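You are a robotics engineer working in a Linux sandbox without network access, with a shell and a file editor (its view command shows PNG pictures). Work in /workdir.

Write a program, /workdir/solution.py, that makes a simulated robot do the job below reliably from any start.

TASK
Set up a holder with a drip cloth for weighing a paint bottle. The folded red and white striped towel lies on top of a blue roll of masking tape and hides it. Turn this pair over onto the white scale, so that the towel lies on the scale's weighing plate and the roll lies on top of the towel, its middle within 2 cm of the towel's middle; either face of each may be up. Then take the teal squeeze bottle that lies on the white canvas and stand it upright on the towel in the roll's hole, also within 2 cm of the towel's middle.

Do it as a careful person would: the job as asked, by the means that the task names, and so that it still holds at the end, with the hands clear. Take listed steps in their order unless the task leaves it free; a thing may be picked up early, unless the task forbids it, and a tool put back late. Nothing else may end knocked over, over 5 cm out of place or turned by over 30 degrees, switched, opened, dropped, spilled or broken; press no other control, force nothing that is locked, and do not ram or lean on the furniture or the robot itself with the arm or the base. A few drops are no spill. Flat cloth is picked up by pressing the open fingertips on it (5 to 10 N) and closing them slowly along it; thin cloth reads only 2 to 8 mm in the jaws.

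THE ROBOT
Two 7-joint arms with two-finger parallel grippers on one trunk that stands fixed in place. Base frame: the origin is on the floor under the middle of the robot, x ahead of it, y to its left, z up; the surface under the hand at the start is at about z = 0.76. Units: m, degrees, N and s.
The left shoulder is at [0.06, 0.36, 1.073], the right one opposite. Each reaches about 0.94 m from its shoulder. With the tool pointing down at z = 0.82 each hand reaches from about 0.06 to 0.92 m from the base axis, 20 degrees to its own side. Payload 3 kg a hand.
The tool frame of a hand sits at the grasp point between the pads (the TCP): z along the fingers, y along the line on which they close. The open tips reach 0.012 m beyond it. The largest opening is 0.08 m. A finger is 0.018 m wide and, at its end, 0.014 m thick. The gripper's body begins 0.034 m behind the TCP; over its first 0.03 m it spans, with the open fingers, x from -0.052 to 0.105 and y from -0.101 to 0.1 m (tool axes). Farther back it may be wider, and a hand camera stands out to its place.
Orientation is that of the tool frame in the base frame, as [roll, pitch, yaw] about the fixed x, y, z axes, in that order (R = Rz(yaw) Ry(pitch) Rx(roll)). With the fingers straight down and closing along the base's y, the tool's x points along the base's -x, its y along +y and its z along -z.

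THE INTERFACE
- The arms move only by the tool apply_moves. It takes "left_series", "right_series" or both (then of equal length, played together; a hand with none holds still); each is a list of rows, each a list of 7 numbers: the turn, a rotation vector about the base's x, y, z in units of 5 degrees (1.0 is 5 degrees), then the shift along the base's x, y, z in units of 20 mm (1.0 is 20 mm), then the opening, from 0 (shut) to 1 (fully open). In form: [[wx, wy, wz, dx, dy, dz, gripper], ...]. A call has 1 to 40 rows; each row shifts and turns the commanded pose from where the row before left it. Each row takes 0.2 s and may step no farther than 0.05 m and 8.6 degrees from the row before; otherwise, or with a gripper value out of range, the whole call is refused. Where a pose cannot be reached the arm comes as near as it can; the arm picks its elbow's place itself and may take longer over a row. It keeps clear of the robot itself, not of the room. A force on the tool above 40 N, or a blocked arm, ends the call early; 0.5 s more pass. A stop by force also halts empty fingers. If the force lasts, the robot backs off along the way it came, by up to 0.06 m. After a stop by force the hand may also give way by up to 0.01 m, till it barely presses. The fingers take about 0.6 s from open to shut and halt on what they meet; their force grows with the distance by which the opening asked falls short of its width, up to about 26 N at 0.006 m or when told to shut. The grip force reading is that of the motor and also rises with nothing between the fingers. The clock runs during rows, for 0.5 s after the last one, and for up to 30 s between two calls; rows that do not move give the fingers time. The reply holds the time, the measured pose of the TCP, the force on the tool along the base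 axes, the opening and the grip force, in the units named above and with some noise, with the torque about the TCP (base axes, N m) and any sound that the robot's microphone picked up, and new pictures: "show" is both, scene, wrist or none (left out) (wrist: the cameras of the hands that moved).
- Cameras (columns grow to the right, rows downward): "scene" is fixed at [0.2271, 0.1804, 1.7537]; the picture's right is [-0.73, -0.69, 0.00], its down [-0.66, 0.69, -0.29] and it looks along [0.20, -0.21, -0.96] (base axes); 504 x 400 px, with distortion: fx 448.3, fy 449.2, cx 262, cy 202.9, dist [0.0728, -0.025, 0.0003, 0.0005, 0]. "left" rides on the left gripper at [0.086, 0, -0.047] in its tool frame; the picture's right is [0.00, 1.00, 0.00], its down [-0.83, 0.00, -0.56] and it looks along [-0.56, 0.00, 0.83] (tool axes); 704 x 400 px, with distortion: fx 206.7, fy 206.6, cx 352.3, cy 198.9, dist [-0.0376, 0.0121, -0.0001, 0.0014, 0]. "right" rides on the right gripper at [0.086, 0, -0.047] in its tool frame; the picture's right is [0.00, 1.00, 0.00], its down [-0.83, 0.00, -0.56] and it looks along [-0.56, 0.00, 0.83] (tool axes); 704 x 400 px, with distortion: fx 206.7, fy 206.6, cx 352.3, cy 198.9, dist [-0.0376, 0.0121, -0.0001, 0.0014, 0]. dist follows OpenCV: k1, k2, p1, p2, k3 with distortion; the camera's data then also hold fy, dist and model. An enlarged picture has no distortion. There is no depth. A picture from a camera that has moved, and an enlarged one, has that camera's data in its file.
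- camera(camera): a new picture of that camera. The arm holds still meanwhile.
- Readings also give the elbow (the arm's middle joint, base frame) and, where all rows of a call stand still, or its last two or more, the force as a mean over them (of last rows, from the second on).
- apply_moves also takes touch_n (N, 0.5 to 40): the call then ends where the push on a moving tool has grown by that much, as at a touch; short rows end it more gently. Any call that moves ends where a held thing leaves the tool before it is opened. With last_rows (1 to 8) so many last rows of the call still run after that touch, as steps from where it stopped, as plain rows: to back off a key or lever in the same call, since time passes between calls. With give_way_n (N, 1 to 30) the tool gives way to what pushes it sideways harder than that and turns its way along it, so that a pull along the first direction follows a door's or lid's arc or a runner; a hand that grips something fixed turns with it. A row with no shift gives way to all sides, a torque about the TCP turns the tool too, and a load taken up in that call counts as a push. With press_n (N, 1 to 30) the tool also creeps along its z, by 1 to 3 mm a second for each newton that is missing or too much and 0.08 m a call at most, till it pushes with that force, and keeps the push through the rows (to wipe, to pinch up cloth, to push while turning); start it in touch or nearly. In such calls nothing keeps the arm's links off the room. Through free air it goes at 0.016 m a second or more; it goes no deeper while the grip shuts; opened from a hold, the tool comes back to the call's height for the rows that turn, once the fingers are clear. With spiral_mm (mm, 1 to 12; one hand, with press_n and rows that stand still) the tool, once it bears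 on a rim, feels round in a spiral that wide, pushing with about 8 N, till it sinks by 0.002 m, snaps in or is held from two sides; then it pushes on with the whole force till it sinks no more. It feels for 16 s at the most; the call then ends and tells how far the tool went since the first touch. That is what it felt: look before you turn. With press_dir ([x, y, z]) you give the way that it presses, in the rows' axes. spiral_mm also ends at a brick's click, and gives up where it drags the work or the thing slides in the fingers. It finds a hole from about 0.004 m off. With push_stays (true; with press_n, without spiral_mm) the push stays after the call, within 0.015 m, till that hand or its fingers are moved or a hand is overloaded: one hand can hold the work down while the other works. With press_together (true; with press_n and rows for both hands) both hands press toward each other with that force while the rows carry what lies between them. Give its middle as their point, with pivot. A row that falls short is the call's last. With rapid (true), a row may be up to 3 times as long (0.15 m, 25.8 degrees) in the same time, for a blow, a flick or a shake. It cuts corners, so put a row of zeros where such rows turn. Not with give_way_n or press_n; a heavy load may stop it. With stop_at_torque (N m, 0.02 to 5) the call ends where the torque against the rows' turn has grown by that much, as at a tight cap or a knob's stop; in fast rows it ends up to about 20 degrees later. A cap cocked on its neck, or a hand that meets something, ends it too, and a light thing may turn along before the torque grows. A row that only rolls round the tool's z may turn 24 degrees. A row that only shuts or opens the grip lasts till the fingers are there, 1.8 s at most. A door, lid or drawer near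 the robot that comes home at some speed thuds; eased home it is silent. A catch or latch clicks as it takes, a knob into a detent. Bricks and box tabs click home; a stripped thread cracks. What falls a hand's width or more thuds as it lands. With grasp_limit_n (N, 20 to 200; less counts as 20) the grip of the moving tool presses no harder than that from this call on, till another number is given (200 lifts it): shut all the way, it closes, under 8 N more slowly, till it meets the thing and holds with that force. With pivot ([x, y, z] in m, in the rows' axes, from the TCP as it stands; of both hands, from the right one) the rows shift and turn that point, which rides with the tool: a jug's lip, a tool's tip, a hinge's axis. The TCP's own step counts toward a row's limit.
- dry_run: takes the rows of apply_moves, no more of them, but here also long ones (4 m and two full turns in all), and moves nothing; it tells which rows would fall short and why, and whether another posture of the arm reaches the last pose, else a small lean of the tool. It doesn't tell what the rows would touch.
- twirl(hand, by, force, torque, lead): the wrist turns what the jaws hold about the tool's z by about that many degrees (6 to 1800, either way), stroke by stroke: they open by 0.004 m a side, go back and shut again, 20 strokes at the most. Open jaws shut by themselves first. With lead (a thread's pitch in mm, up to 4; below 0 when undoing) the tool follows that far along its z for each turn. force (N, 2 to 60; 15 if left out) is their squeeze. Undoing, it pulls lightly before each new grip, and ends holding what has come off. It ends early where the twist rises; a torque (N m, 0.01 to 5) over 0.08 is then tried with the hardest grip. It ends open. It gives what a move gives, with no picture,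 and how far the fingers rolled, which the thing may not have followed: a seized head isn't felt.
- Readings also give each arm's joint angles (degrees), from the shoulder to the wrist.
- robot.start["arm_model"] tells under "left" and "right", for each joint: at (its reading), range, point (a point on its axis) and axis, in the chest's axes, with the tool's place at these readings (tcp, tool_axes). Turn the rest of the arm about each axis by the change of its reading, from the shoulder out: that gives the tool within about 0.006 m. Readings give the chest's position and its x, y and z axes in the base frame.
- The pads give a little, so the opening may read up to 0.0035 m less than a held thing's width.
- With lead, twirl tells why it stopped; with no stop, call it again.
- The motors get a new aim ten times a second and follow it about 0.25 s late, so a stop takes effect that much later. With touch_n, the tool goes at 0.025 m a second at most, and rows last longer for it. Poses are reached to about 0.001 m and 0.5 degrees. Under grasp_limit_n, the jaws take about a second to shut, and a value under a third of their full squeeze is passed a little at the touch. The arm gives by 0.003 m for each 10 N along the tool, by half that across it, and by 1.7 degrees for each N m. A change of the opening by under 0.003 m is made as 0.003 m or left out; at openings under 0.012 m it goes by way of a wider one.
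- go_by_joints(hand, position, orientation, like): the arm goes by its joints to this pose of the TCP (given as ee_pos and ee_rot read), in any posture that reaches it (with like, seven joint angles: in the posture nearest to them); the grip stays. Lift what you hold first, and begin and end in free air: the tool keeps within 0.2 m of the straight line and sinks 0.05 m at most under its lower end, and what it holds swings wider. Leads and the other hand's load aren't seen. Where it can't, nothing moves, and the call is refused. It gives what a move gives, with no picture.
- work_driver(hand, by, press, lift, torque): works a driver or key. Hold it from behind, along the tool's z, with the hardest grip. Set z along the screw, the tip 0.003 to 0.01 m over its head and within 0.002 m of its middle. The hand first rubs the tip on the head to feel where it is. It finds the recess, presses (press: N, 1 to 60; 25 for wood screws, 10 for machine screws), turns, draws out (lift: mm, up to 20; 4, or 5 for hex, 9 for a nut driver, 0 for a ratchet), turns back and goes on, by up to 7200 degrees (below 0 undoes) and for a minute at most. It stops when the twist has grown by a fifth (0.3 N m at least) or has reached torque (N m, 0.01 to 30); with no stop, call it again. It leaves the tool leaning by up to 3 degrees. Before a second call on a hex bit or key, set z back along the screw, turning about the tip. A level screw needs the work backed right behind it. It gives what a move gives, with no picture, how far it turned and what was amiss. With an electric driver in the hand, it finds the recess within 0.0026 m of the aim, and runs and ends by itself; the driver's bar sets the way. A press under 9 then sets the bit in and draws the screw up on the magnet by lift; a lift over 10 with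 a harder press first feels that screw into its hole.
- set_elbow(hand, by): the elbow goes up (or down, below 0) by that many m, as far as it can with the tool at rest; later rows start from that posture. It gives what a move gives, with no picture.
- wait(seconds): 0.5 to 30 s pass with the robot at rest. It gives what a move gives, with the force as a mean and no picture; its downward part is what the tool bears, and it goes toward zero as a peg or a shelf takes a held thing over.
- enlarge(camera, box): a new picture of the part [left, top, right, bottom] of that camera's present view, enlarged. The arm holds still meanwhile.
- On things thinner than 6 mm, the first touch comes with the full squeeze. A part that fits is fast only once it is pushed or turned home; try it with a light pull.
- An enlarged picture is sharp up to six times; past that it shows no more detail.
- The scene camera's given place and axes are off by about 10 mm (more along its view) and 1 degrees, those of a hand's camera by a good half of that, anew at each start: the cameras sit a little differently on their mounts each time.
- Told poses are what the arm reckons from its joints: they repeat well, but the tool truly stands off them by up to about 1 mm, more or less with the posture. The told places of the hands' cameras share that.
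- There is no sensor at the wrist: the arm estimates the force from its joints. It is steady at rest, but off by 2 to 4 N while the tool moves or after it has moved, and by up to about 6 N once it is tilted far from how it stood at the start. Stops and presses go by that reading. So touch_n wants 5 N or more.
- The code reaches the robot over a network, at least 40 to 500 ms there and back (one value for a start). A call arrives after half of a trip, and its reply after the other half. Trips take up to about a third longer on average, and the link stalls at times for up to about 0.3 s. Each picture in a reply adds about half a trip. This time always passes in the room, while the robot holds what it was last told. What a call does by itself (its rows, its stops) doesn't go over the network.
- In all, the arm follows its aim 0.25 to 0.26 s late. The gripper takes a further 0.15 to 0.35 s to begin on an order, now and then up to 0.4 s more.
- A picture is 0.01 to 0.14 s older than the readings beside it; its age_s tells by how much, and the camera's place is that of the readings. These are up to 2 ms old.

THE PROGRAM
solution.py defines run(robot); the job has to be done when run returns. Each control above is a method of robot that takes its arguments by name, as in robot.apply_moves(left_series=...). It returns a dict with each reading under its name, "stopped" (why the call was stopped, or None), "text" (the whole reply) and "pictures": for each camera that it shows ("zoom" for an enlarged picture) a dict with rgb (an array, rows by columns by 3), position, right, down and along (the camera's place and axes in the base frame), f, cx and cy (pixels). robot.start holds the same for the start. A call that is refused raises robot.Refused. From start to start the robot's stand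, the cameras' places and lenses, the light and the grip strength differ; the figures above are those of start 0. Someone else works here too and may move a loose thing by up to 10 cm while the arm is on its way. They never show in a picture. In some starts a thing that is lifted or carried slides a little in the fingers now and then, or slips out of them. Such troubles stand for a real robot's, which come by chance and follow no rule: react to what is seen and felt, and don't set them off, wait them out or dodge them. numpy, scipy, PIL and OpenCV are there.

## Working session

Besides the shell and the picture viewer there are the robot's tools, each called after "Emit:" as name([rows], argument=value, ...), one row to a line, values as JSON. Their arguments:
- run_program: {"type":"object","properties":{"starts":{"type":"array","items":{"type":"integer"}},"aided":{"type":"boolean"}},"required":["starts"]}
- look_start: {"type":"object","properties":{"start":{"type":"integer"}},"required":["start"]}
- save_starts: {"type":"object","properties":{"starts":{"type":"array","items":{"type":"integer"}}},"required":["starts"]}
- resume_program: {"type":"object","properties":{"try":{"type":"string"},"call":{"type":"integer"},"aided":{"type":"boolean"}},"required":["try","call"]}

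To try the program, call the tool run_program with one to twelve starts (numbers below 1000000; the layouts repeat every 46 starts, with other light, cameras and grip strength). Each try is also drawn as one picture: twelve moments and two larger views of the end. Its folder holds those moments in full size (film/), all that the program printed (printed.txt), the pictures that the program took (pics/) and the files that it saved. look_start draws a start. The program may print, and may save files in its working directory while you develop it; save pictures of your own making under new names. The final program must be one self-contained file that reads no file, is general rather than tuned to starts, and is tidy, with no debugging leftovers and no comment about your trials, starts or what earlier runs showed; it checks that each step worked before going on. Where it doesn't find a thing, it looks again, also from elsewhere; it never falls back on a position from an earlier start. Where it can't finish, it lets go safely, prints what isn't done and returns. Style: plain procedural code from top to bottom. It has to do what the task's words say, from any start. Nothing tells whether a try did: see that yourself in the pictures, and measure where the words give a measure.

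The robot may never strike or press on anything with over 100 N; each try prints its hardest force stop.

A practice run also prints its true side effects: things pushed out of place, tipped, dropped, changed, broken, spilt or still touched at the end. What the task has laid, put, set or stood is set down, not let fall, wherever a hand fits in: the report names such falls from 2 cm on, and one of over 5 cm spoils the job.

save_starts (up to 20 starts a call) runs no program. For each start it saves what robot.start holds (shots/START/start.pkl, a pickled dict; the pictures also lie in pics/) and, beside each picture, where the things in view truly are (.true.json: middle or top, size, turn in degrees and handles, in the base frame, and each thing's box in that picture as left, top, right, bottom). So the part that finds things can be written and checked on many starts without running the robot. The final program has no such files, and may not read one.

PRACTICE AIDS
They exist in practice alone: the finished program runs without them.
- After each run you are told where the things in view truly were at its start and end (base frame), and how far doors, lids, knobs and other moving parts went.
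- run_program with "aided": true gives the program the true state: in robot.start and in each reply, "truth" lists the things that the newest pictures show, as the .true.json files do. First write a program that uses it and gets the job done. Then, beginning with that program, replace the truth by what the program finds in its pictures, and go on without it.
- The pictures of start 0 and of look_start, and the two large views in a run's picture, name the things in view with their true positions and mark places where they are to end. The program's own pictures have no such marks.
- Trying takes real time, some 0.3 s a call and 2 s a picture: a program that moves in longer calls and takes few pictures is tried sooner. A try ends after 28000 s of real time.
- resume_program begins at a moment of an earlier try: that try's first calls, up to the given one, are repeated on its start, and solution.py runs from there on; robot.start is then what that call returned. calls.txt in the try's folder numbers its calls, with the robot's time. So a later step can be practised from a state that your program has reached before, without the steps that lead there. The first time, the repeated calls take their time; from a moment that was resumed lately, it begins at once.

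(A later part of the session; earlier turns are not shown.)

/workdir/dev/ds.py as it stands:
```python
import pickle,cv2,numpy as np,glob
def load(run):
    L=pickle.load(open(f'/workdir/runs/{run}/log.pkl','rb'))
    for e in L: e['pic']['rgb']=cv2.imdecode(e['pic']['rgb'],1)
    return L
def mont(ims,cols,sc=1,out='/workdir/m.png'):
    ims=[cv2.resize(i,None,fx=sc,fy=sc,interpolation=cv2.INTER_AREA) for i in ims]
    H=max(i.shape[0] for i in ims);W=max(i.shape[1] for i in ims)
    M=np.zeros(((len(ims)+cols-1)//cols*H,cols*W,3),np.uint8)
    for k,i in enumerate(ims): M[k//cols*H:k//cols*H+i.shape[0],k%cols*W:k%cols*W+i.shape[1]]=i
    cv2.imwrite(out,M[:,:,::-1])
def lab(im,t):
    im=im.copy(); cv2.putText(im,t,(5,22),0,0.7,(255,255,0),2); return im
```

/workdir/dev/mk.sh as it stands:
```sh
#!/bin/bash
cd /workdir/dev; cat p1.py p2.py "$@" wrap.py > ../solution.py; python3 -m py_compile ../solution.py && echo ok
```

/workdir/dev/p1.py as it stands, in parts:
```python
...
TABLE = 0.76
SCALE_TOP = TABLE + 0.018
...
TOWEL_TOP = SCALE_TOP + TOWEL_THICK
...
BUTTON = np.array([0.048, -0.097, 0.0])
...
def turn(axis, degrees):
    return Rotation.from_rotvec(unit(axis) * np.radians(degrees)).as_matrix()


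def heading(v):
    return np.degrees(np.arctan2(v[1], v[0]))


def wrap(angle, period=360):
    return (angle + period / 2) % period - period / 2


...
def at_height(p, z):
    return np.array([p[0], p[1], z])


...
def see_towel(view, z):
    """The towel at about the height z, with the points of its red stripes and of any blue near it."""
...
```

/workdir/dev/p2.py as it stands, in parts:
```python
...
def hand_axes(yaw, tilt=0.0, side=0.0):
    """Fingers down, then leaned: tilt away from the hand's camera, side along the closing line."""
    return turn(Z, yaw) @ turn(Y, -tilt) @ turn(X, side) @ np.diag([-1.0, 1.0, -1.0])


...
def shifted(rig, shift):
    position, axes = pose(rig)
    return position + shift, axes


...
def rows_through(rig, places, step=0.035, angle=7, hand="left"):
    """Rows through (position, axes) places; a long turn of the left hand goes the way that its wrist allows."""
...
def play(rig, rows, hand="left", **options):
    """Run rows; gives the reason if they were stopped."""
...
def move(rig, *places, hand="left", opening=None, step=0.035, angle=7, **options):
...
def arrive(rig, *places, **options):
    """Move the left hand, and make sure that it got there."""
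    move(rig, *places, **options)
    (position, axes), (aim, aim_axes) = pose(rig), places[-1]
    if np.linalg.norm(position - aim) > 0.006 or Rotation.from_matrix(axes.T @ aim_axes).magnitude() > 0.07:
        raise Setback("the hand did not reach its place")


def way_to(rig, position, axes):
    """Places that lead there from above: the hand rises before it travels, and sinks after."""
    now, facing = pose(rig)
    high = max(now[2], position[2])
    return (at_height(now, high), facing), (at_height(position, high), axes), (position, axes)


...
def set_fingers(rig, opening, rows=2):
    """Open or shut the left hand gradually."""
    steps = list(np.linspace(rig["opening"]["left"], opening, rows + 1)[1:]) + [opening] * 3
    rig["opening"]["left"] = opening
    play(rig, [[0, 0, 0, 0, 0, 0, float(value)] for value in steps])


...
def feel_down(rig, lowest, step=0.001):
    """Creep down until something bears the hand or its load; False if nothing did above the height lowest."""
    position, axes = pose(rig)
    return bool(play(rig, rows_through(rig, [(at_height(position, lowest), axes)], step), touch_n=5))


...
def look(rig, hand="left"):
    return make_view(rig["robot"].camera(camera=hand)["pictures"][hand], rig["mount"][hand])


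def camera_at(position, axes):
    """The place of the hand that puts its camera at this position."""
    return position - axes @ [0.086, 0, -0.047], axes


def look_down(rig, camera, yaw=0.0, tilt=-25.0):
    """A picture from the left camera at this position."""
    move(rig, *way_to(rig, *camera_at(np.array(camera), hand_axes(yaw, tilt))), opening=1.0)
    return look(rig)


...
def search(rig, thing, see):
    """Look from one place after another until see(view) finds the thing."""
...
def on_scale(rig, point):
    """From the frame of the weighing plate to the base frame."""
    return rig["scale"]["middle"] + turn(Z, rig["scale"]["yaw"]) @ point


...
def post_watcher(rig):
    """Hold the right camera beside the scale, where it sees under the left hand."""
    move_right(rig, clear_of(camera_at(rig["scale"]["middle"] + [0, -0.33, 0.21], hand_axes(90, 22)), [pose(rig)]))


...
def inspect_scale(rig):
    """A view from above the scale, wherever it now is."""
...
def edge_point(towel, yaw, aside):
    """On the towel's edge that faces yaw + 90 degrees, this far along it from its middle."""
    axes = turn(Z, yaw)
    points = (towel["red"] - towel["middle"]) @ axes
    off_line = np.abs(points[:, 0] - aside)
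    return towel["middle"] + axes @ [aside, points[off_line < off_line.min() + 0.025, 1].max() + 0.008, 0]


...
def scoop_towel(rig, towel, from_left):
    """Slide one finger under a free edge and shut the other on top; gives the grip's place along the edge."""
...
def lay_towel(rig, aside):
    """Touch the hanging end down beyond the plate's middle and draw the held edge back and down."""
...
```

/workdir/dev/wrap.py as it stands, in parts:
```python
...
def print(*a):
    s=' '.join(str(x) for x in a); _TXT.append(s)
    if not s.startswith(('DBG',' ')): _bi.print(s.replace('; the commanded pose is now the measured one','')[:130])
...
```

View /workdir/m.png

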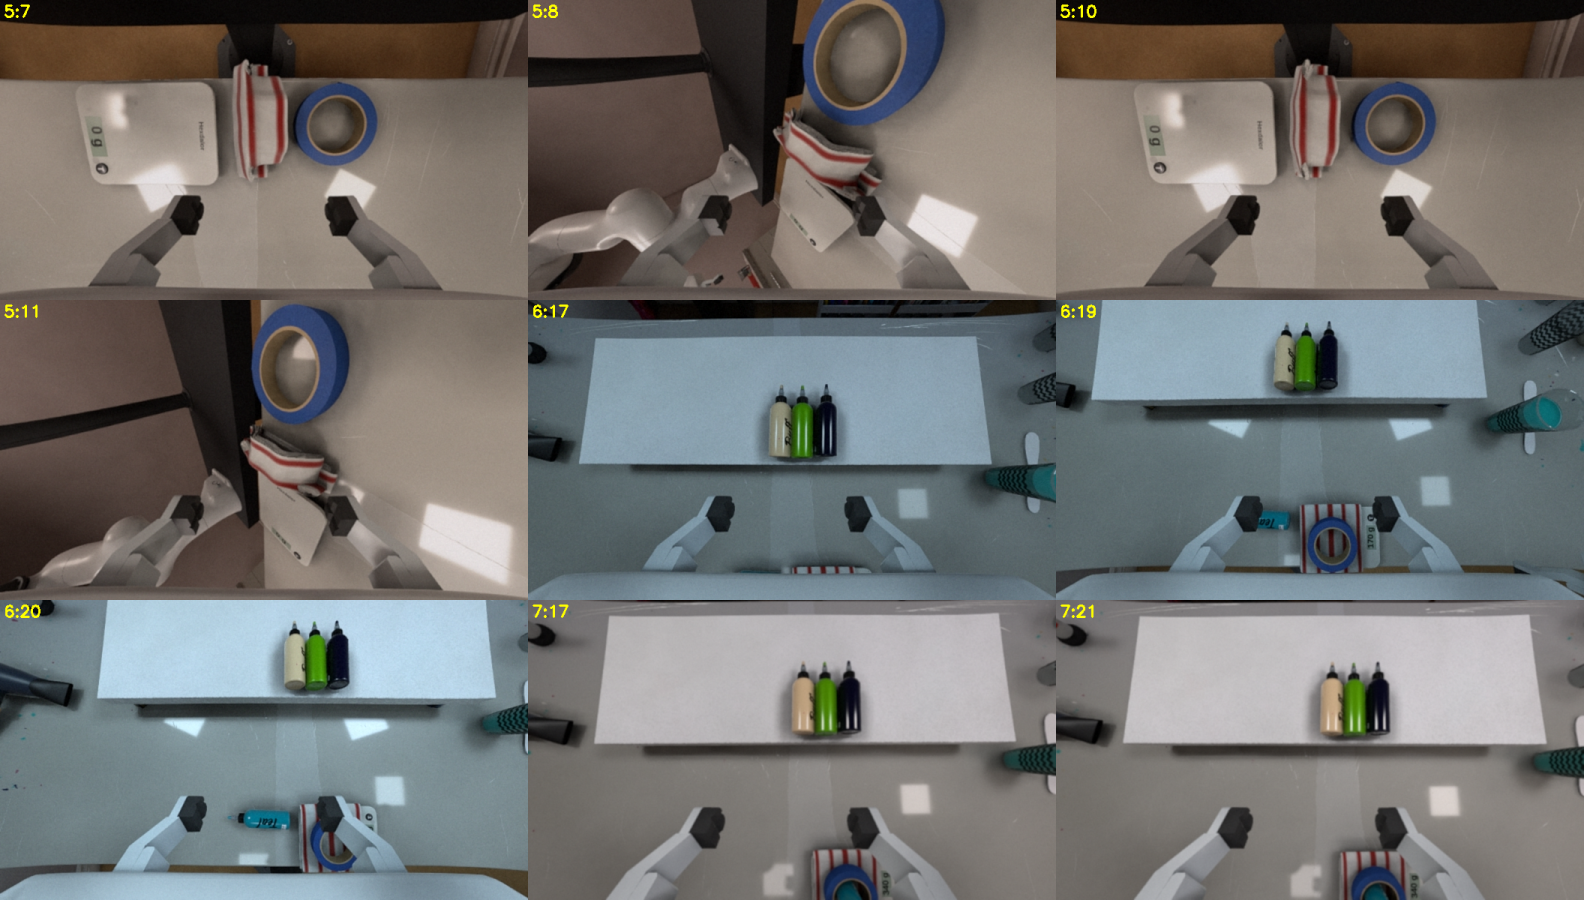

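```bash
cd /workdir/dev; sed -n 20,26p ../runs/031_start5/calls.txt | cut -c1-150; cat > xb.py <<'E'

def mkrig(robot,g=1.0,pan=None):
    rig={"robot": robot, "reply": robot.start, "opening": {"left": g, "right": 1.0}, "mount": {"left": np.zeros(4), "right": np.zeros(4)}}
    if 'left_ee_pos' not in robot.start: rig['reply']=robot.wait(seconds=0.5)
    if pan is not None:
        m=np.array([pan[0],pan[1],SCALE_TOP]); rig['scale']={'middle':m,'yaw':0.0,'button':m+BUTTON}
    return rig
def tru(rig,n='folded tea towel',cam='right'):
    t=rig['robot'].camera(camera=cam)['truth']
    if isinstance(t,dict): t=t.get('things',t)
    return {x['name']:x for x in t}.get(n)
E
cat > x1.py <<'E'

def run(robot):
    rig=mkrig(robot,0.0,(0.365,-0.102))
    move(rig,*way_to(rig,*camera_at(np.array([0.56,0.04,0.87]),hand_axes(0,38))),opening=1.0)
    look(rig)
    towel=see_towel(look_down(rig,(0.348,0.04,1.0)),TOWEL_TOP)
    def fe(rig,towel,l):
        return wrap(heading(towel['axes'][:,0]),180)-90,0.0,True
    globals()['free_edge']=fe
    a=scoop_towel(rig,towel,False)
    look(rig,'right')
    lay_towel(rig,a)
    inspect_scale(rig)
E
./mk.sh xb.py x1.py
```

```text
20 36.1 s apply_moves
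21 38.5 s apply_moves
22 40.5 s go_by_joints
23 44.9 s apply_moves
24 45.0 s camera
25 47.6 s apply_moves
26 47.7 s camera
ok
```

Emit:
resume_program(try="031_start5", call=22, aided=true)

```text
start 5: the program ran to its end; ended at 60 s after 9 calls; force stops 0; side effects: tea towel was dropped, not set down; folded tea towel was let fall 9 cm into its place; picture: runs/032_start5/film.png
truly, at the start (base frame, m): folded tea towel middle [0.35, 0.15, 0.793], turned -90.0 degrees; white paint scale pan top [0.365, -0.102, 0.778], turned 0.0 degrees; teal paint bottle middle [0.774, 0.092, 0.87], turned -91.0 degrees; dark blue paint bottle middle [0.776, -0.09, 0.87], turned -92.0 degrees; green paint bottle middle [0.773, -0.041, 0.87], turned -91.0 degrees; cream paint bottle middle [0.774, 0.003, 0.87], turned -91.0 degrees; dark blue paint bottle cap middle [0.833, -0.092, 0.87], turned -92.0 degrees; green paint bottle cap middle [0.83, -0.042, 0.87], turned -91.0 degrees; dark blue paint bottle nozzle middle [0.851, -0.093, 0.87], turned to 0.0 degrees (shut 0.0, open 180.0); green paint bottle nozzle middle [0.848, -0.042, 0.87], turned to 0.0 degrees (shut 0.0, open 180.0); cream paint bottle cap middle [0.831, 0.002, 0.87], turned -91.0 degrees; cream paint bottle nozzle middle [0.85, 0.002, 0.87], turned to 0.0 degrees (shut 0.0, open 180.0); canvas middle [0.85, 0.0, 0.83], turned -90.0 degrees; teal paint bottle cap middle [0.831, 0.091, 0.87], turned -91.0 degrees; teal paint bottle nozzle middle [0.849, 0.09, 0.87], turned to 0.0 degrees (shut 0.0, open 180.0); white paint scale tare button middle [0.414, -0.199, 0.779], slid to -0.0 (shut 0.0, open 0.002)
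truly, at the end (base frame, m): folded tea towel middle [0.334, 0.048, 0.782], turned -91.0 degrees; white paint scale pan top [0.365, -0.102, 0.778], turned 0.0 degrees; masking tape middle [0.351, 0.149, 0.772], turned -90.0 degrees; teal paint bottle middle [0.774, 0.092, 0.87], turned -91.0 degrees; white paint scale middle [0.365, -0.12, 0.769], turned 0.0 degrees; white paint scale tare button middle [0.414, -0.199, 0.779], slid to -0.0 (shut 0.0, open 0.002); cream paint bottle middle [0.774, 0.003, 0.87], turned -91.0 degrees; green paint bottle middle [0.773, -0.041, 0.87], turned -91.0 degrees; dark blue paint bottle middle [0.776, -0.09, 0.87], turned -92.0 degrees; paint cup middle [0.66, -0.575, 0.816], turned -70.0 degrees; stand cup middle [0.738, -0.425, 0.786], turned -10.0 degrees; teal paint bottle cap middle [0.831, 0.091, 0.87], turned -91.0 degrees; cream paint bottle cap middle [0.831, 0.002, 0.87], turned -91.0 degrees; green paint bottle cap middle [0.83, -0.042, 0.87], turned -91.0 degrees
truly, parts that move: dark blue paint bottle nozzle turns from 0 (shut) to 180 (open) degrees: 0 at the start, 0 to 0 on the way, 0 at the end; green paint bottle nozzle turns from 0 (shut) to 180 (open) degrees: 0 at the start, 0 to 0 on the way, 0 at the end; cream paint bottle nozzle turns from 0 (shut) to 180 (open) degrees: 0 at the start, 0 to 0 on the way, 0 at the end; teal paint bottle nozzle turns from 0 (shut) to 180 (open) degrees: 0 at the start, 0 to 0 on the way, 0 at the end; white paint scale tare button slides from 0 (shut) to 2 (open) mm: -0 at the start, -0 to -0 on the way, -0 at the end
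topped)
<run_path>.Setback: stopped in row 13 (left hand): the force on the tool changed by as much as was asked; the commanded po
```

```bash
cd /workdir/dev; cut -c1-150 ../runs/032_start5/log.txt | head -16; python3 - <<'E'
from ds import *
a=load('032_start5')
mont([cv2.resize(a[0]['pic']['rgb'][60:260,200:500],None,fx=2,fy=2,interpolation=cv2.INTER_CUBIC),cv2.resize(a[2]['pic']['rgb'][20:270,200:500],None,fx=2,fy=2,interpolation=cv2.INTER_CUBIC)],2,1)
E
```

```text
    TRUE towel [348  40 791 -89  61]
    TRUE bottle [774  92 870 -91  90]
    TRUE scale [ 365 -120  769    0    0]
  #1 t45 l  [657  40 887] F [-2 -1  2] g80.0  q [30,30,-5,112,-75,14,97]
  #2 pic0 left 
  #3 t48 l look_down [407  40 921] F [ 1 -1  2] g80.0  q [7,12,31,127,10,63,32]
  #4 pic1 left look_down
    TRUE roll [351 149 772 -90   0]
  #5 t50 l scoop_towel/look_closely/look_down [400  45 925] F [-1 -1 -1] g80.0  q [7,10,31,129,12,62,32]
  #6 pic2 left scoop_towel/look_closely/look_down
DBG edge -90.0 0.0 True [0.42  0.044 0.795] [0.34  0.044 0.795] 0.04190375447223099
  #7 t54 l scoop_towel [425  43 891] F [ 0 -2  0] g80.0  q [-2,33,38,110,7,82,-56]
  #8 pic3 left scoop_towel
DBG via (array([0.0201, 0.0031, 0.    ]), 0.03091114171956167)
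  #9 t60 l scoop_towel [400  44 810] F [ 0 -1  1] g80.0 row 13  force on the tool changed by as much as wa q [0,40,35,115,4,71,-56]
topped)
```

View /workdir/m.png

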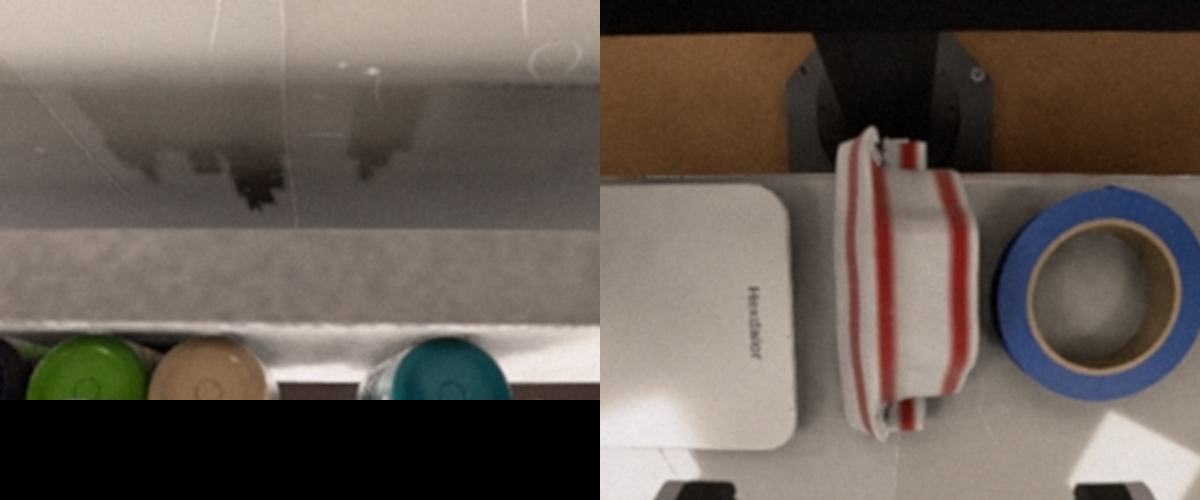

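```bash
cd /workdir/dev; cat > x1.py <<'E'

def run(robot):
    rig=mkrig(robot,0.0,(0.365,-0.102))
    towel=see_towel(look_down(rig,(0.348,0.04,1.0)),TOWEL_TOP)
    post_watcher(rig)
    axes=hand_axes(wrap(heading(towel['axes'][:,0]),180)-90)
    m=towel['middle']
    arrive(rig,*way_to(rig,at_height(m,TABLE+0.09),axes))
    look(rig,'right')
    feel_down(rig,TABLE+0.02,0.002)
    look(rig,'right')
    set_fingers(rig,0,rows=8)
    look(rig,'right')
    move(rig,(at_height(m,TABLE+0.1),axes),step=0.015)
    look(rig,'right')
    move(rig,(at_height(m,TABLE+0.18),axes),step=0.015)
    look(rig,'right'); look(rig)
E
./mk.sh xb.py x1.py
```

```text
ok
```

Emit:
resume_program(try="031_start5", call=22)

```text
start 5: the program ran to its end; ended at 60 s after 13 calls; force stops 0; side effects: tea towel was dropped, not set down; folded tea towel was let fall 9 cm into its place; picture: runs/033_start5/film.png
truly, at the start (base frame, m): folded tea towel middle [0.35, 0.15, 0.793], turned -90.0 degrees; white paint scale pan top [0.365, -0.102, 0.778], turned 0.0 degrees; teal paint bottle middle [0.774, 0.092, 0.87], turned -91.0 degrees; dark blue paint bottle middle [0.776, -0.09, 0.87], turned -92.0 degrees; green paint bottle middle [0.773, -0.041, 0.87], turned -91.0 degrees; cream paint bottle middle [0.774, 0.003, 0.87], turned -91.0 degrees; dark blue paint bottle cap middle [0.833, -0.092, 0.87], turned -92.0 degrees; green paint bottle cap middle [0.83, -0.042, 0.87], turned -91.0 degrees; dark blue paint bottle nozzle middle [0.851, -0.093, 0.87], turned to 0.0 degrees (shut 0.0, open 180.0); green paint bottle nozzle middle [0.848, -0.042, 0.87], turned to 0.0 degrees (shut 0.0, open 180.0); cream paint bottle cap middle [0.831, 0.002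, 0.87], turned -91.0 degrees; cream paint bottle nozzle middle [0.85, 0.002, 0.87], turned to 0.0 degrees (shut 0.0, open 180.0); canvas middle [0.85, 0.0, 0.83], turned -90.0 degrees; teal paint bottle cap middle [0.831, 0.091, 0.87], turned -91.0 degrees; teal paint bottle nozzle middle [0.849, 0.09, 0.87], turned to 0.0 degrees (shut 0.0, open 180.0); white paint scale tare button middle [0.414, -0.199, 0.779], slid to -0.0 (shut 0.0, open 0.002)
truly, at the end (base frame, m): folded tea towel middle [0.348, 0.046, 0.782], turned -90.0 degrees; white paint scale pan top [0.365, -0.102, 0.778], turned 0.0 degrees; masking tape middle [0.351, 0.149, 0.772], turned -90.0 degrees; teal paint bottle middle [0.774, 0.092, 0.87], turned -91.0 degrees; white paint scale middle [0.365, -0.12, 0.769], turned 0.0 degrees; white paint scale tare button middle [0.414, -0.199, 0.779], slid to -0.0 (shut 0.0, open 0.002); paint cup middle [0.66, -0.575, 0.816], turned -70.0 degrees; stand cup middle [0.738, -0.425, 0.786], turned -10.0 degrees; cream paint bottle middle [0.774, 0.003, 0.87], turned -91.0 degrees; green paint bottle middle [0.773, -0.041, 0.87], turned -91.0 degrees
truly, parts that move: dark blue paint bottle nozzle turns from 0 (shut) to 180 (open) degrees: 0 at the start, 0 to 0 on the way, 0 at the end; green paint bottle nozzle turns from 0 (shut) to 180 (open) degrees: 0 at the start, 0 to 0 on the way, 0 at the end; cream paint bottle nozzle turns from 0 (shut) to 180 (open) degrees: 0 at the start, 0 to 0 on the way, 0 at the end; teal paint bottle nozzle turns from 0 (shut) to 180 (open) degrees: 0 at the start, 0 to 0 on the way, 0 at the end; white paint scale tare button slides from 0 (shut) to 2 (open) mm: -0 at the start, -0 to -0 on the way, -0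 at the end
```

```bash
cd /workdir/dev; cut -c1-110 ../runs/033_start5/log.txt | grep -v pic; python3 - <<'E'
from ds import *
a=load('033_start5')
mont([cv2.resize(e['pic']['rgb'][40:240,240:470],None,fx=2,fy=2,interpolation=cv2.INTER_CUBIC) for e in a[1:6]]+[a[6]['pic']['rgb'][:,120:580]],3,1)
E
```

```text
  #1 t45 l look_down [406  40 921] F [-1  0  1] g80.0  q [26,10,11,128,15,63,29]
  #3 t49 l  [340  44 850] F [-1 -1  1] g80.0  q [31,6,17,152,-4,23,-39]
  #5 t53 l feel_down [341  44 830] F [-1  0  1] g80.0 row 13  force on the tool changed by as much as wa q [31
  #7 t56 l set_fingers [341  44 830] F [-1  0  1] g0.0  q [31,9,16,152,-8,20,-36]
  #9 t58 l  [340  44 860] F [ 0 -1  2] g0.0  q [30,4,18,152,-3,24,-39]
  #11 t60 l  [341  45 940] F [ 0 -2  2] g0.0  q [31,-9,18,151,5,38,-45]
```

View /workdir/m.png

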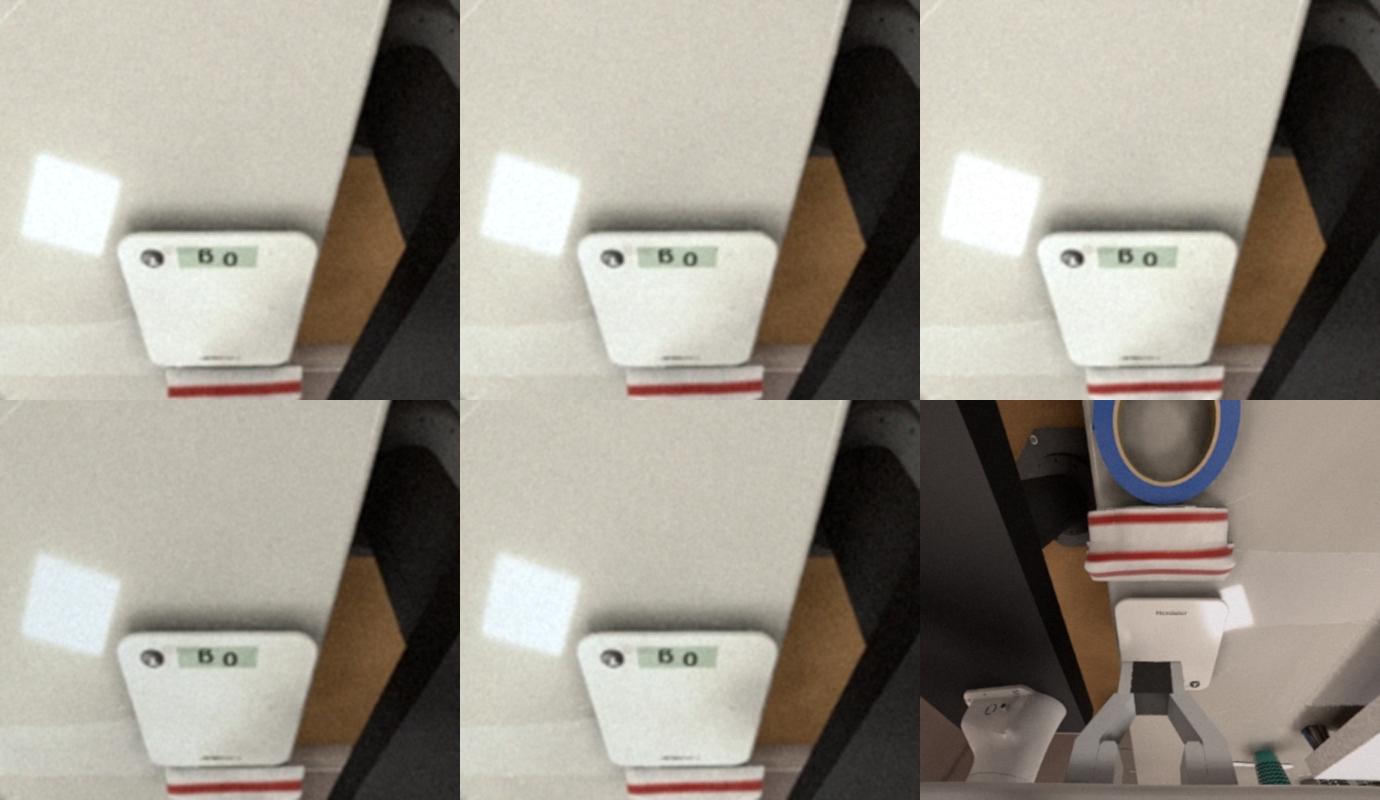

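```bash
cd /workdir/runs; python3 - <<'E'
import glob,re
n=0;tw=0
for f in sorted(glob.glob('*/log.txt')):
    t=open(f).read()
    L=t.split('\n')
    if int(f[:3])<15: continue
    k=len([l for l in L if re.search(r' l scoop_towel/set_fingers| l (pick|scoop)_towel.* g1[5-9]',l) and 'set_fingers' in l]); tw+=k; n+=1
    for i,l in enumerate(L):
        if 'held thing left' in l and l.startswith('  #'):
            nxt=[x for x in L[i:] if 'TRUE' in x][:1]
            print(f[:-8],re.sub(r' +',' ',l)[:85].replace('held thing left the tool',''),nxt and nxt[0].strip()[5:])
print(n,tw)
E
```

```text
016_start12  #50 t93 l fetch_bottle [701 120 889] F [2 0 2] gap 0.0 stopped in row 8 (left hand): bottle [722 119 821 -77   0]
016_start22  #18 t37 l scoop_towel [449 168 944] F [ 1 1 -2] gap 9.0 stopped in row 11 (left hand towel [447 203 780 -88  10]
026_start15  #10 t89 l fetch_bottle [768 96 896] F [0 2 1] gap 33.9/1 stopped in row 3 (left hand []
028_start15  #16 t29 l work/next_step/scoop_towel [347 174 927] F [1 0 0] gap 0.0/7 stopped in ro towel [350 152 788 -91   0]
028_start16  #32 t62 l work/next_step/set_roll [399 246 827] F [-1 0 -1] gap 0.0/28 stopped in ro roll [412 -50 843 -91   0]
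028_start16  #79 t160 l work/next_step/stand_bottle [537 179 871] F [2 0 1] gap 0.0/26 stopped in bottle [573 184 782 -88  90]
029_start4  #16 t33 l scoop_towel [400 170 935] F [ 0 0 -3] g0.0 row 10  towel [400 151 788 -90   0]
029_start5  #36 t80 l scoop_towel [ 414 -110 892] F [-1 -1 -1] g0.0 row 6 held thing left the to towel [ 365 -115  786  -86    0]
030_start1  #16 t32 l scoop_towel [399 226 911] F [-3 2 0] g0.0 row 8 ;  towel [399 198 789 -89   1]
030_start5  #33 t65 l set_roll [350 195 848] F [-2 1 0] g0.0 row 6 ; the roll [348 155 772 -90   0]
030_start5  #49 t94 l set_roll [385 120 831] F [-3 0 3] g0.0 row 4 ; the roll [381  74 772 -86   0]
031_start1  #85 t198 l stand_bottle [543 181 819] F [-1 1 -1] g33.6 row 4 held thing left the to bottle [510 175 782  92  90]
031_start4  #54 t118 l fetch_bottle [562 128 892] F [1 1 0] g0.0 row 11  bottle [587 127 782 -88  90]
031_start5  #18 t33 l lay_towel/hover [352 62 944] F [1 0 2] g0.0 row 6  towel [348  40 791 -89  61]
59 67
```

```bash
cd /workdir/dev; cat > x1.py <<'E'

def run(robot):
    rig=mkrig(robot,0.0,(0.365,-0.102))
    towel=see_towel(look_down(rig,(0.348,0.04,1.0)),TOWEL_TOP)
    move(rig,camera_at(np.array([0.55,-0.2,0.93]),hand_axes(-45,5)),hand='right')
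    yaw=-90; outward, axes = turn(Z, yaw) @ Y, hand_axes(yaw, 0, -47)
    grasp = at_height(edge_point(towel, yaw, 0), TABLE + 0.069) - 0.035 * outward
    rows=lambda *p,**k: play(rig,rows_through(rig,p,k.pop('step',0.035)),**k)
    rig['opening']['left']=1.0
    look(rig,'right')
    rows(*way_to(rig, grasp + 0.04 * outward + 0.08 * Z, axes))
    rows((grasp + 0.04 * outward, axes), (grasp, axes), step=0.01, touch_n=20)
    look(rig,'right')
    set_fingers(rig,0,rows=4)
    look(rig,'right')
    rows((at_height(grasp - 0.01 * outward, TABLE + 0.11), axes),step=0.015)
    look(rig,'right')
    rows((at_height(grasp - 0.03 * outward, TABLE + 0.185), axes), step=0.015)
    look(rig,'right')
    post_watcher(rig)
    lay_towel(rig,0.0)
    inspect_scale(rig)
E
./mk.sh xb.py x1.py; cat > rv.py <<'E'
import sys,os; from ds import *
run=sorted(os.listdir('/workdir/runs'))[-1]; a=load(run); print(run)
x0,x1,y0,y1=[int(v) for v in sys.argv[1:5]]; sc=float(sys.argv[5]); first=int(sys.argv[6]) if len(sys.argv)>6 else 1
mont([lab(e['pic']['rgb'][y0:y1,x0:x1],str(k)) for k,e in enumerate(a) if k>=first],4,sc)
os.system(f'cut -c1-120 /workdir/runs/{run}/log.txt | grep -v " pic" | sed "s/ q \[.*//"')
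E
```

```text
ok
```

Emit:
resume_program(try="031_start5", call=22)

```text
start 5: the program ran to its end; ended at 74 s after 16 calls; force stops 0; side effects: tea towel was dropped, not set down; folded tea towel was let fall 9 cm into its place; picture: runs/034_start5/film.png
truly, at the start (base frame, m): folded tea towel middle [0.35, 0.15, 0.793], turned -90.0 degrees; white paint scale pan top [0.365, -0.102, 0.778], turned 0.0 degrees; teal paint bottle middle [0.774, 0.092, 0.87], turned -91.0 degrees; dark blue paint bottle middle [0.776, -0.09, 0.87], turned -92.0 degrees; green paint bottle middle [0.773, -0.041, 0.87], turned -91.0 degrees; cream paint bottle middle [0.774, 0.003, 0.87], turned -91.0 degrees; dark blue paint bottle cap middle [0.833, -0.092, 0.87], turned -92.0 degrees; green paint bottle cap middle [0.83, -0.042, 0.87], turned -91.0 degrees; dark blue paint bottle nozzle middle [0.851, -0.093, 0.87], turned to 0.0 degrees (shut 0.0, open 180.0); green paint bottle nozzle middle [0.848, -0.042, 0.87], turned to 0.0 degrees (shut 0.0, open 180.0); cream paint bottle cap middle [0.831, 0.002, 0.87], turned -91.0 degrees; cream paint bottle nozzle middle [0.85, 0.002, 0.87], turned to 0.0 degrees (shut 0.0, open 180.0); canvas middle [0.85, 0.0, 0.83], turned -90.0 degrees; teal paint bottle cap middle [0.831, 0.091, 0.87], turned -91.0 degrees; teal paint bottle nozzle middle [0.849, 0.09, 0.87], turned to 0.0 degrees (shut 0.0, open 180.0); white paint scale tare button middle [0.414, -0.199, 0.779], slid to -0.0 (shut 0.0, open 0.002)
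truly, at the end (base frame, m): folded tea towel middle [0.313, 0.044, 0.772], turned -93.0 degrees; white paint scale pan top [0.365, -0.102, 0.778], turned 0.0 degrees; masking tape middle [0.351, 0.149, 0.772], turned -90.0 degrees; teal paint bottle middle [0.774, 0.092, 0.87], turned -91.0 degrees; white paint scale middle [0.365, -0.12, 0.769], turned 0.0 degrees; white paint scale tare button middle [0.414, -0.199, 0.779], slid to -0.0 (shut 0.0, open 0.002); dark blue paint bottle middle [0.776, -0.09, 0.87], turned -92.0 degrees; paint cup middle [0.66, -0.575, 0.816], turned -70.0 degrees; green paint bottle middle [0.773, -0.041, 0.87], turned -91.0 degrees; stand cup middle [0.738, -0.425, 0.786], turned -10.0 degrees; cream paint bottle middle [0.774, 0.003, 0.87], turned -91.0 degrees
truly, parts that move: dark blue paint bottle nozzle turns from 0 (shut) to 180 (open) degrees: 0 at the start, 0 to 0 on the way, 0 at the end; green paint bottle nozzle turns from 0 (shut) to 180 (open) degrees: 0 at the start, 0 to 0 on the way, 0 at the end; cream paint bottle nozzle turns from 0 (shut) to 180 (open) degrees: 0 at the start, 0 to 0 on the way, 0 at the end; teal paint bottle nozzle turns from 0 (shut) to 180 (open) degrees: 0 at the start, 0 to 0 on the way, 0 at the end; white paint scale tare button slides from 0 (shut) to 2 (open) mm: -0 at the start, -0 to -0 on the way, -0 at the end
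lution.py", line 415, in check_grip
    raise Setback("the %s is not in the fingers (gap %.0f mm)" % (thing, 1000 * gap(rig)))
<ru
```

```bash
cd /workdir/dev; python3 rv.py 180 560 60 400 1
```

```text
  #1 t45 l look_down [406  40 921] F [-1  0  1] g80.0 
  #3 t50 r  [ 614 -264  891] F [-3 -1  1] g80.0 
  #5 t54 l  [424  43 909] F [-2  0  2] g80.0 
  #6 t59 l  [385  44 828] F [ 0 -2  1] g80.0 
  #8 t62 l set_fingers [385  44 829] F [-1 -2  0] g0.0 
  #10 t64 l  [374  44 870] F [-1 -1 -1] g0.0 
  #12 t66 l  [356  44 945] F [-3  1  0] g0.0 
  #14 t71 r post_watcher/move_right [ 366 -334  977] F [-1  1 -2] g80.0 
  #15 t74 l lay_towel/hover [ 364 -138  945] F [0 0 4] g0.0 
lution.py", line 415, in check_grip
    raise Setback("the %s is not in the fingers (gap %.0f mm)" % (thing, 1000 * gap(rig)))
<run_path>.Setback: the towel is not in the fingers (gap 0 mm)

Traceback (most recent call last):
  File "solution.py", line 959, in run
    try: _run(_Spy(robot))
         ~~~~^^^^^^^^^^^^^
  File "solution.py", line 904, in run
    lay_towel(rig,0.0)
    ~~~~~~~~~^^^^^^^^^
  File "solution.py", line 643, in lay_towel
    check_grip(rig, "towel")
    ~~~~~~~~~~^^^^^^^^^^^^^^
  File "solution.py", line 415, in check_grip
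    raise Setback("the %s is not in the fingers (gap %.0f mm)" % (thing, 1000 * gap(rig)))
<run_path>.Setback: the towel is not in the fingers (gap 0 mm)

034_start5/workdir/dev/rv.py:5: SyntaxWarning: invalid escape sequence '\['
  os.system(f'cut -c1-120 /workdir/runs/{run}/log.txt | grep -v " pic" | sed "s/ q \[.*//"')
```

View /workdir/m.png

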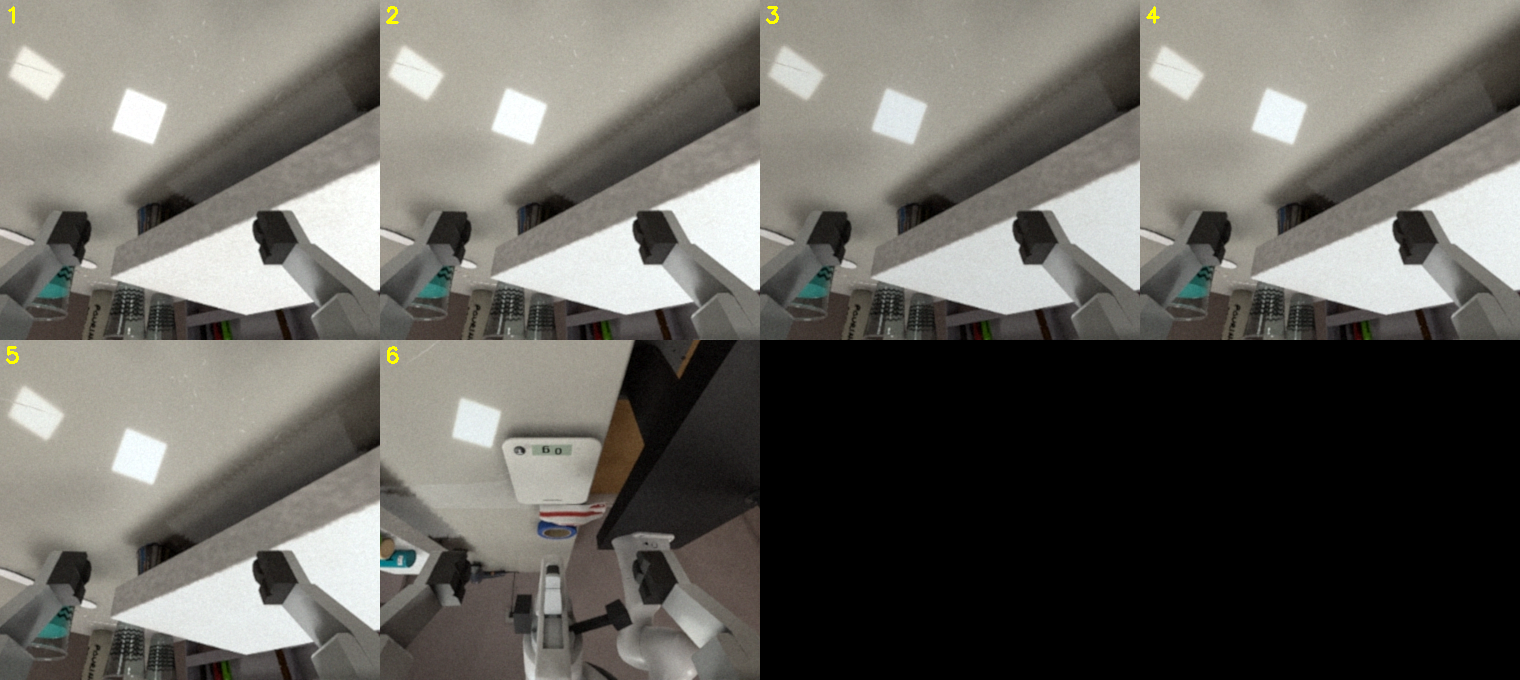

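```bash
cd /workdir/dev; sed -i 's/| sed "s.*"//; s/cut -c1-120/cut -c1-75/; s/grep -v " pic"/grep "^  #" | grep -v " pic"/' rv.py; cat > x1.py <<'E'

def run(robot):
    rig=mkrig(robot,0.0,(0.365,-0.102))
    towel=see_towel(look_down(rig,(0.348,0.04,1.0)),TOWEL_TOP)
    post_watcher(rig)
    axes=hand_axes(wrap(heading(towel['axes'][:,0]),180))
    m=towel['middle']
    arrive(rig,*way_to(rig,at_height(m,TABLE+0.09),axes))
    look(rig)
    play(rig,rows_through(rig,[(at_height(m,TABLE+0.04),axes)],0.004),touch_n=20)
    look(rig)
    set_fingers(rig,0,rows=6)
    look(rig)
    move(rig,(at_height(m,TABLE+0.15),axes),step=0.015)
    look(rig,'right')
    move(rig,(on_scale(rig,[0,-0.05,0.13]),axes),step=0.015)
    look(rig,'right')
    move(rig,(on_scale(rig,[0,-0.04,0.09]),axes),(on_scale(rig,[0,0.02,0.05]),axes),step=0.008)
    look(rig,'right')
    set_fingers(rig,1.0,rows=3)
    move(rig,shifted(rig,0.08*Z))
    look(rig,'right')
    inspect_scale(rig)
E
./mk.sh xb.py x1.py
```

```text
ok
```

Emit:
resume_program(try="031_start5", call=22)

```text
start 5: the program ran to its end; ended at 72 s after 19 calls; force stops 0; side effects: none; picture: runs/035_start5/film.png
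truly, at the start (base frame, m): folded tea towel middle [0.35, 0.15, 0.793], turned -90.0 degrees; white paint scale pan top [0.365, -0.102, 0.778], turned 0.0 degrees; teal paint bottle middle [0.774, 0.092, 0.87], turned -91.0 degrees; dark blue paint bottle middle [0.776, -0.09, 0.87], turned -92.0 degrees; green paint bottle middle [0.773, -0.041, 0.87], turned -91.0 degrees; cream paint bottle middle [0.774, 0.003, 0.87], turned -91.0 degrees; dark blue paint bottle cap middle [0.833, -0.092, 0.87], turned -92.0 degrees; green paint bottle cap middle [0.83, -0.042, 0.87], turned -91.0 degrees; dark blue paint bottle nozzle middle [0.851, -0.093, 0.87], turned to 0.0 degrees (shut 0.0, open 180.0); green paint bottle nozzle middle [0.848, -0.042, 0.87], turned to 0.0 degrees (shut 0.0, open 180.0); cream paint bottle cap middle [0.831, 0.002, 0.87], turned -91.0 degrees; cream paint bottle nozzle middle [0.85, 0.002, 0.87], turned to 0.0 degrees (shut 0.0, open 180.0); canvas middle [0.85, 0.0, 0.83], turned -90.0 degrees; teal paint bottle cap middle [0.831, 0.091, 0.87], turned -91.0 degrees; teal paint bottle nozzle middle [0.849, 0.09, 0.87], turned to 0.0 degrees (shut 0.0, open 180.0); white paint scale tare button middle [0.414, -0.199, 0.779], slid to -0.0 (shut 0.0, open 0.002)
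truly, at the end (base frame, m): folded tea towel middle [0.369, -0.068, 0.819], turned 90.0 degrees; white paint scale pan top [0.365, -0.102, 0.778], turned 0.0 degrees; masking tape middle [0.351, 0.195, 0.772], turned -90.0 degrees; teal paint bottle middle [0.774, 0.092, 0.87], turned -91.0 degrees; white paint scale middle [0.365, -0.12, 0.769], turned 0.0 degrees; white paint scale tare button middle [0.414, -0.199, 0.779], slid to -0.0 (shut 0.0, open 0.002); green paint bottle middle [0.773, -0.041, 0.87], turned -91.0 degrees; dark blue paint bottle middle [0.776, -0.09, 0.87], turned -92.0 degrees; cream paint bottle middle [0.774, 0.003, 0.87], turned -91.0 degrees; paint cup middle [0.66, -0.575, 0.816], turned -70.0 degrees; green paint bottle cap middle [0.83, -0.042, 0.87], turned -91.0 degrees; stand cup middle [0.738, -0.425, 0.786], turned -10.0 degrees; dark blue paint bottle cap middle [0.833, -0.092, 0.87], turned -92.0 degrees; cream paint bottle cap middle [0.831, 0.002, 0.87], turned -91.0 degrees; green paint bottle nozzle middle [0.848, -0.042, 0.87], turned to 0.0 degrees (shut 0.0, open 180.0); dark blue paint bottle nozzle middle [0.851, -0.093, 0.87], turned to 0.0 degrees (shut 0.0, open 180.0)
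truly, parts that move: dark blue paint bottle nozzle turns from 0 (shut) to 180 (open) degrees: 0 at the start, 0 to 0 on the way, 0 at the end; green paint bottle nozzle turns from 0 (shut) to 180 (open) degrees: 0 at the start, 0 to 0 on the way, 0 at the end; cream paint bottle nozzle turns from 0 (shut) to 180 (open) degrees: 0 at the start, 0 to 0 on the way, 0 at the end; teal paint bottle nozzle turns from 0 (shut) to 180 (open) degrees: 0 at the start, 0 to 0 on the way, 0 at the end; white paint scale tare button slides from 0 (shut) to 2 (open) mm: -0 at the start, -0 to -0 on the way, -0 at the end
```

```bash
cd /workdir/dev; python3 rv.py 190 530 100 360 1.1
```

```text
  #1 t45 l look_down [406  40 922] F [-1  0  1] g80.0  q [26,10,11,127,15,6
  #3 t47 l  [341  44 849] F [-2 -1  1] g80.0  q [31,6,16,152,-4,23,51]
  #5 t51 l  [343  44 800] F [-1  0  3] g80.0  q [34,15,11,150,-12,15,57]
  #7 t55 l set_fingers [343  45 800] F [-1  0  3] g39.0  q [34,15,11,151,-1
  #9 t57 l  [342  44 910] F [-1 -2  2] g39.4  q [31,-5,17,152,3,33,46]
  #11 t61 l  [ 365 -152  908] F [-2  0  1] g39.4  q [40,22,20,117,-10,44,66
  #13 t65 l  [365 -83 828] F [-2 -2  1] g38.1  q [38,23,16,129,-14,29,65]
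  #15 t68 l set_fingers [365 -83 828] F [-2 -2  1] g80.0  q [38,23,16,129,-
  #16 t69 l  [365 -82 908] F [-2 -1  0] g80.0  q [36,13,20,129,-7,39,61]
  #18 t72 l inspect_scale/look_down [423 -82 998] F [ 0 -2  1] g80.0  q [28
035_start5
```

View /workdir/m.png

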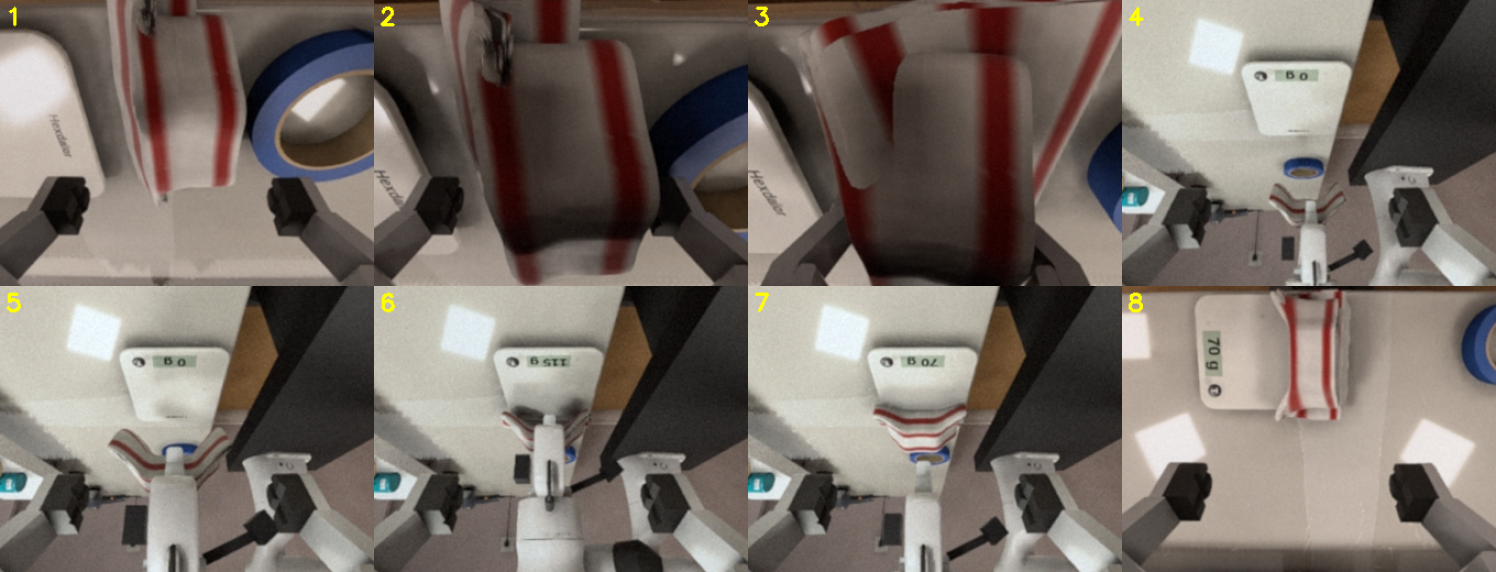

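```bash
cd /workdir/dev; tail -3 ../runs/035_start5/calls.txt; cat > x1.py <<'E'

def run(robot):
    rig=mkrig(robot,1.0,(0.365,-0.102))
    towel=see_towel(look_down(rig,(0.369,-0.068,1.0)),TOWEL_TOP+0.02)
    move(rig,camera_at(np.array([0.56,-0.1,0.87]),hand_axes(-180,15)))
    look(rig)
    axes=hand_axes(0)
    m=towel['middle']
    move(rig,(at_height(m,TABLE+0.2),axes))
    arrive(rig,*way_to(rig,at_height(m,TABLE+0.12),axes),opening=0.0)
    look(rig)
    play(rig,rows_through(rig,[(at_height(m,TABLE+0.085),axes)],0.004),touch_n=20)
    look(rig)
    play(rig,rows_through(rig,[(at_height(m,TABLE+0.05),axes)],0.004),touch_n=20)
    look(rig)
    move(rig,shifted(rig,0.08*Z))
    inspect_scale(rig)
E
./mk.sh xb.py x1.py
```

```text
39 69.5 s camera
40 72.0 s apply_moves
41 72.1 s camera
ok
```

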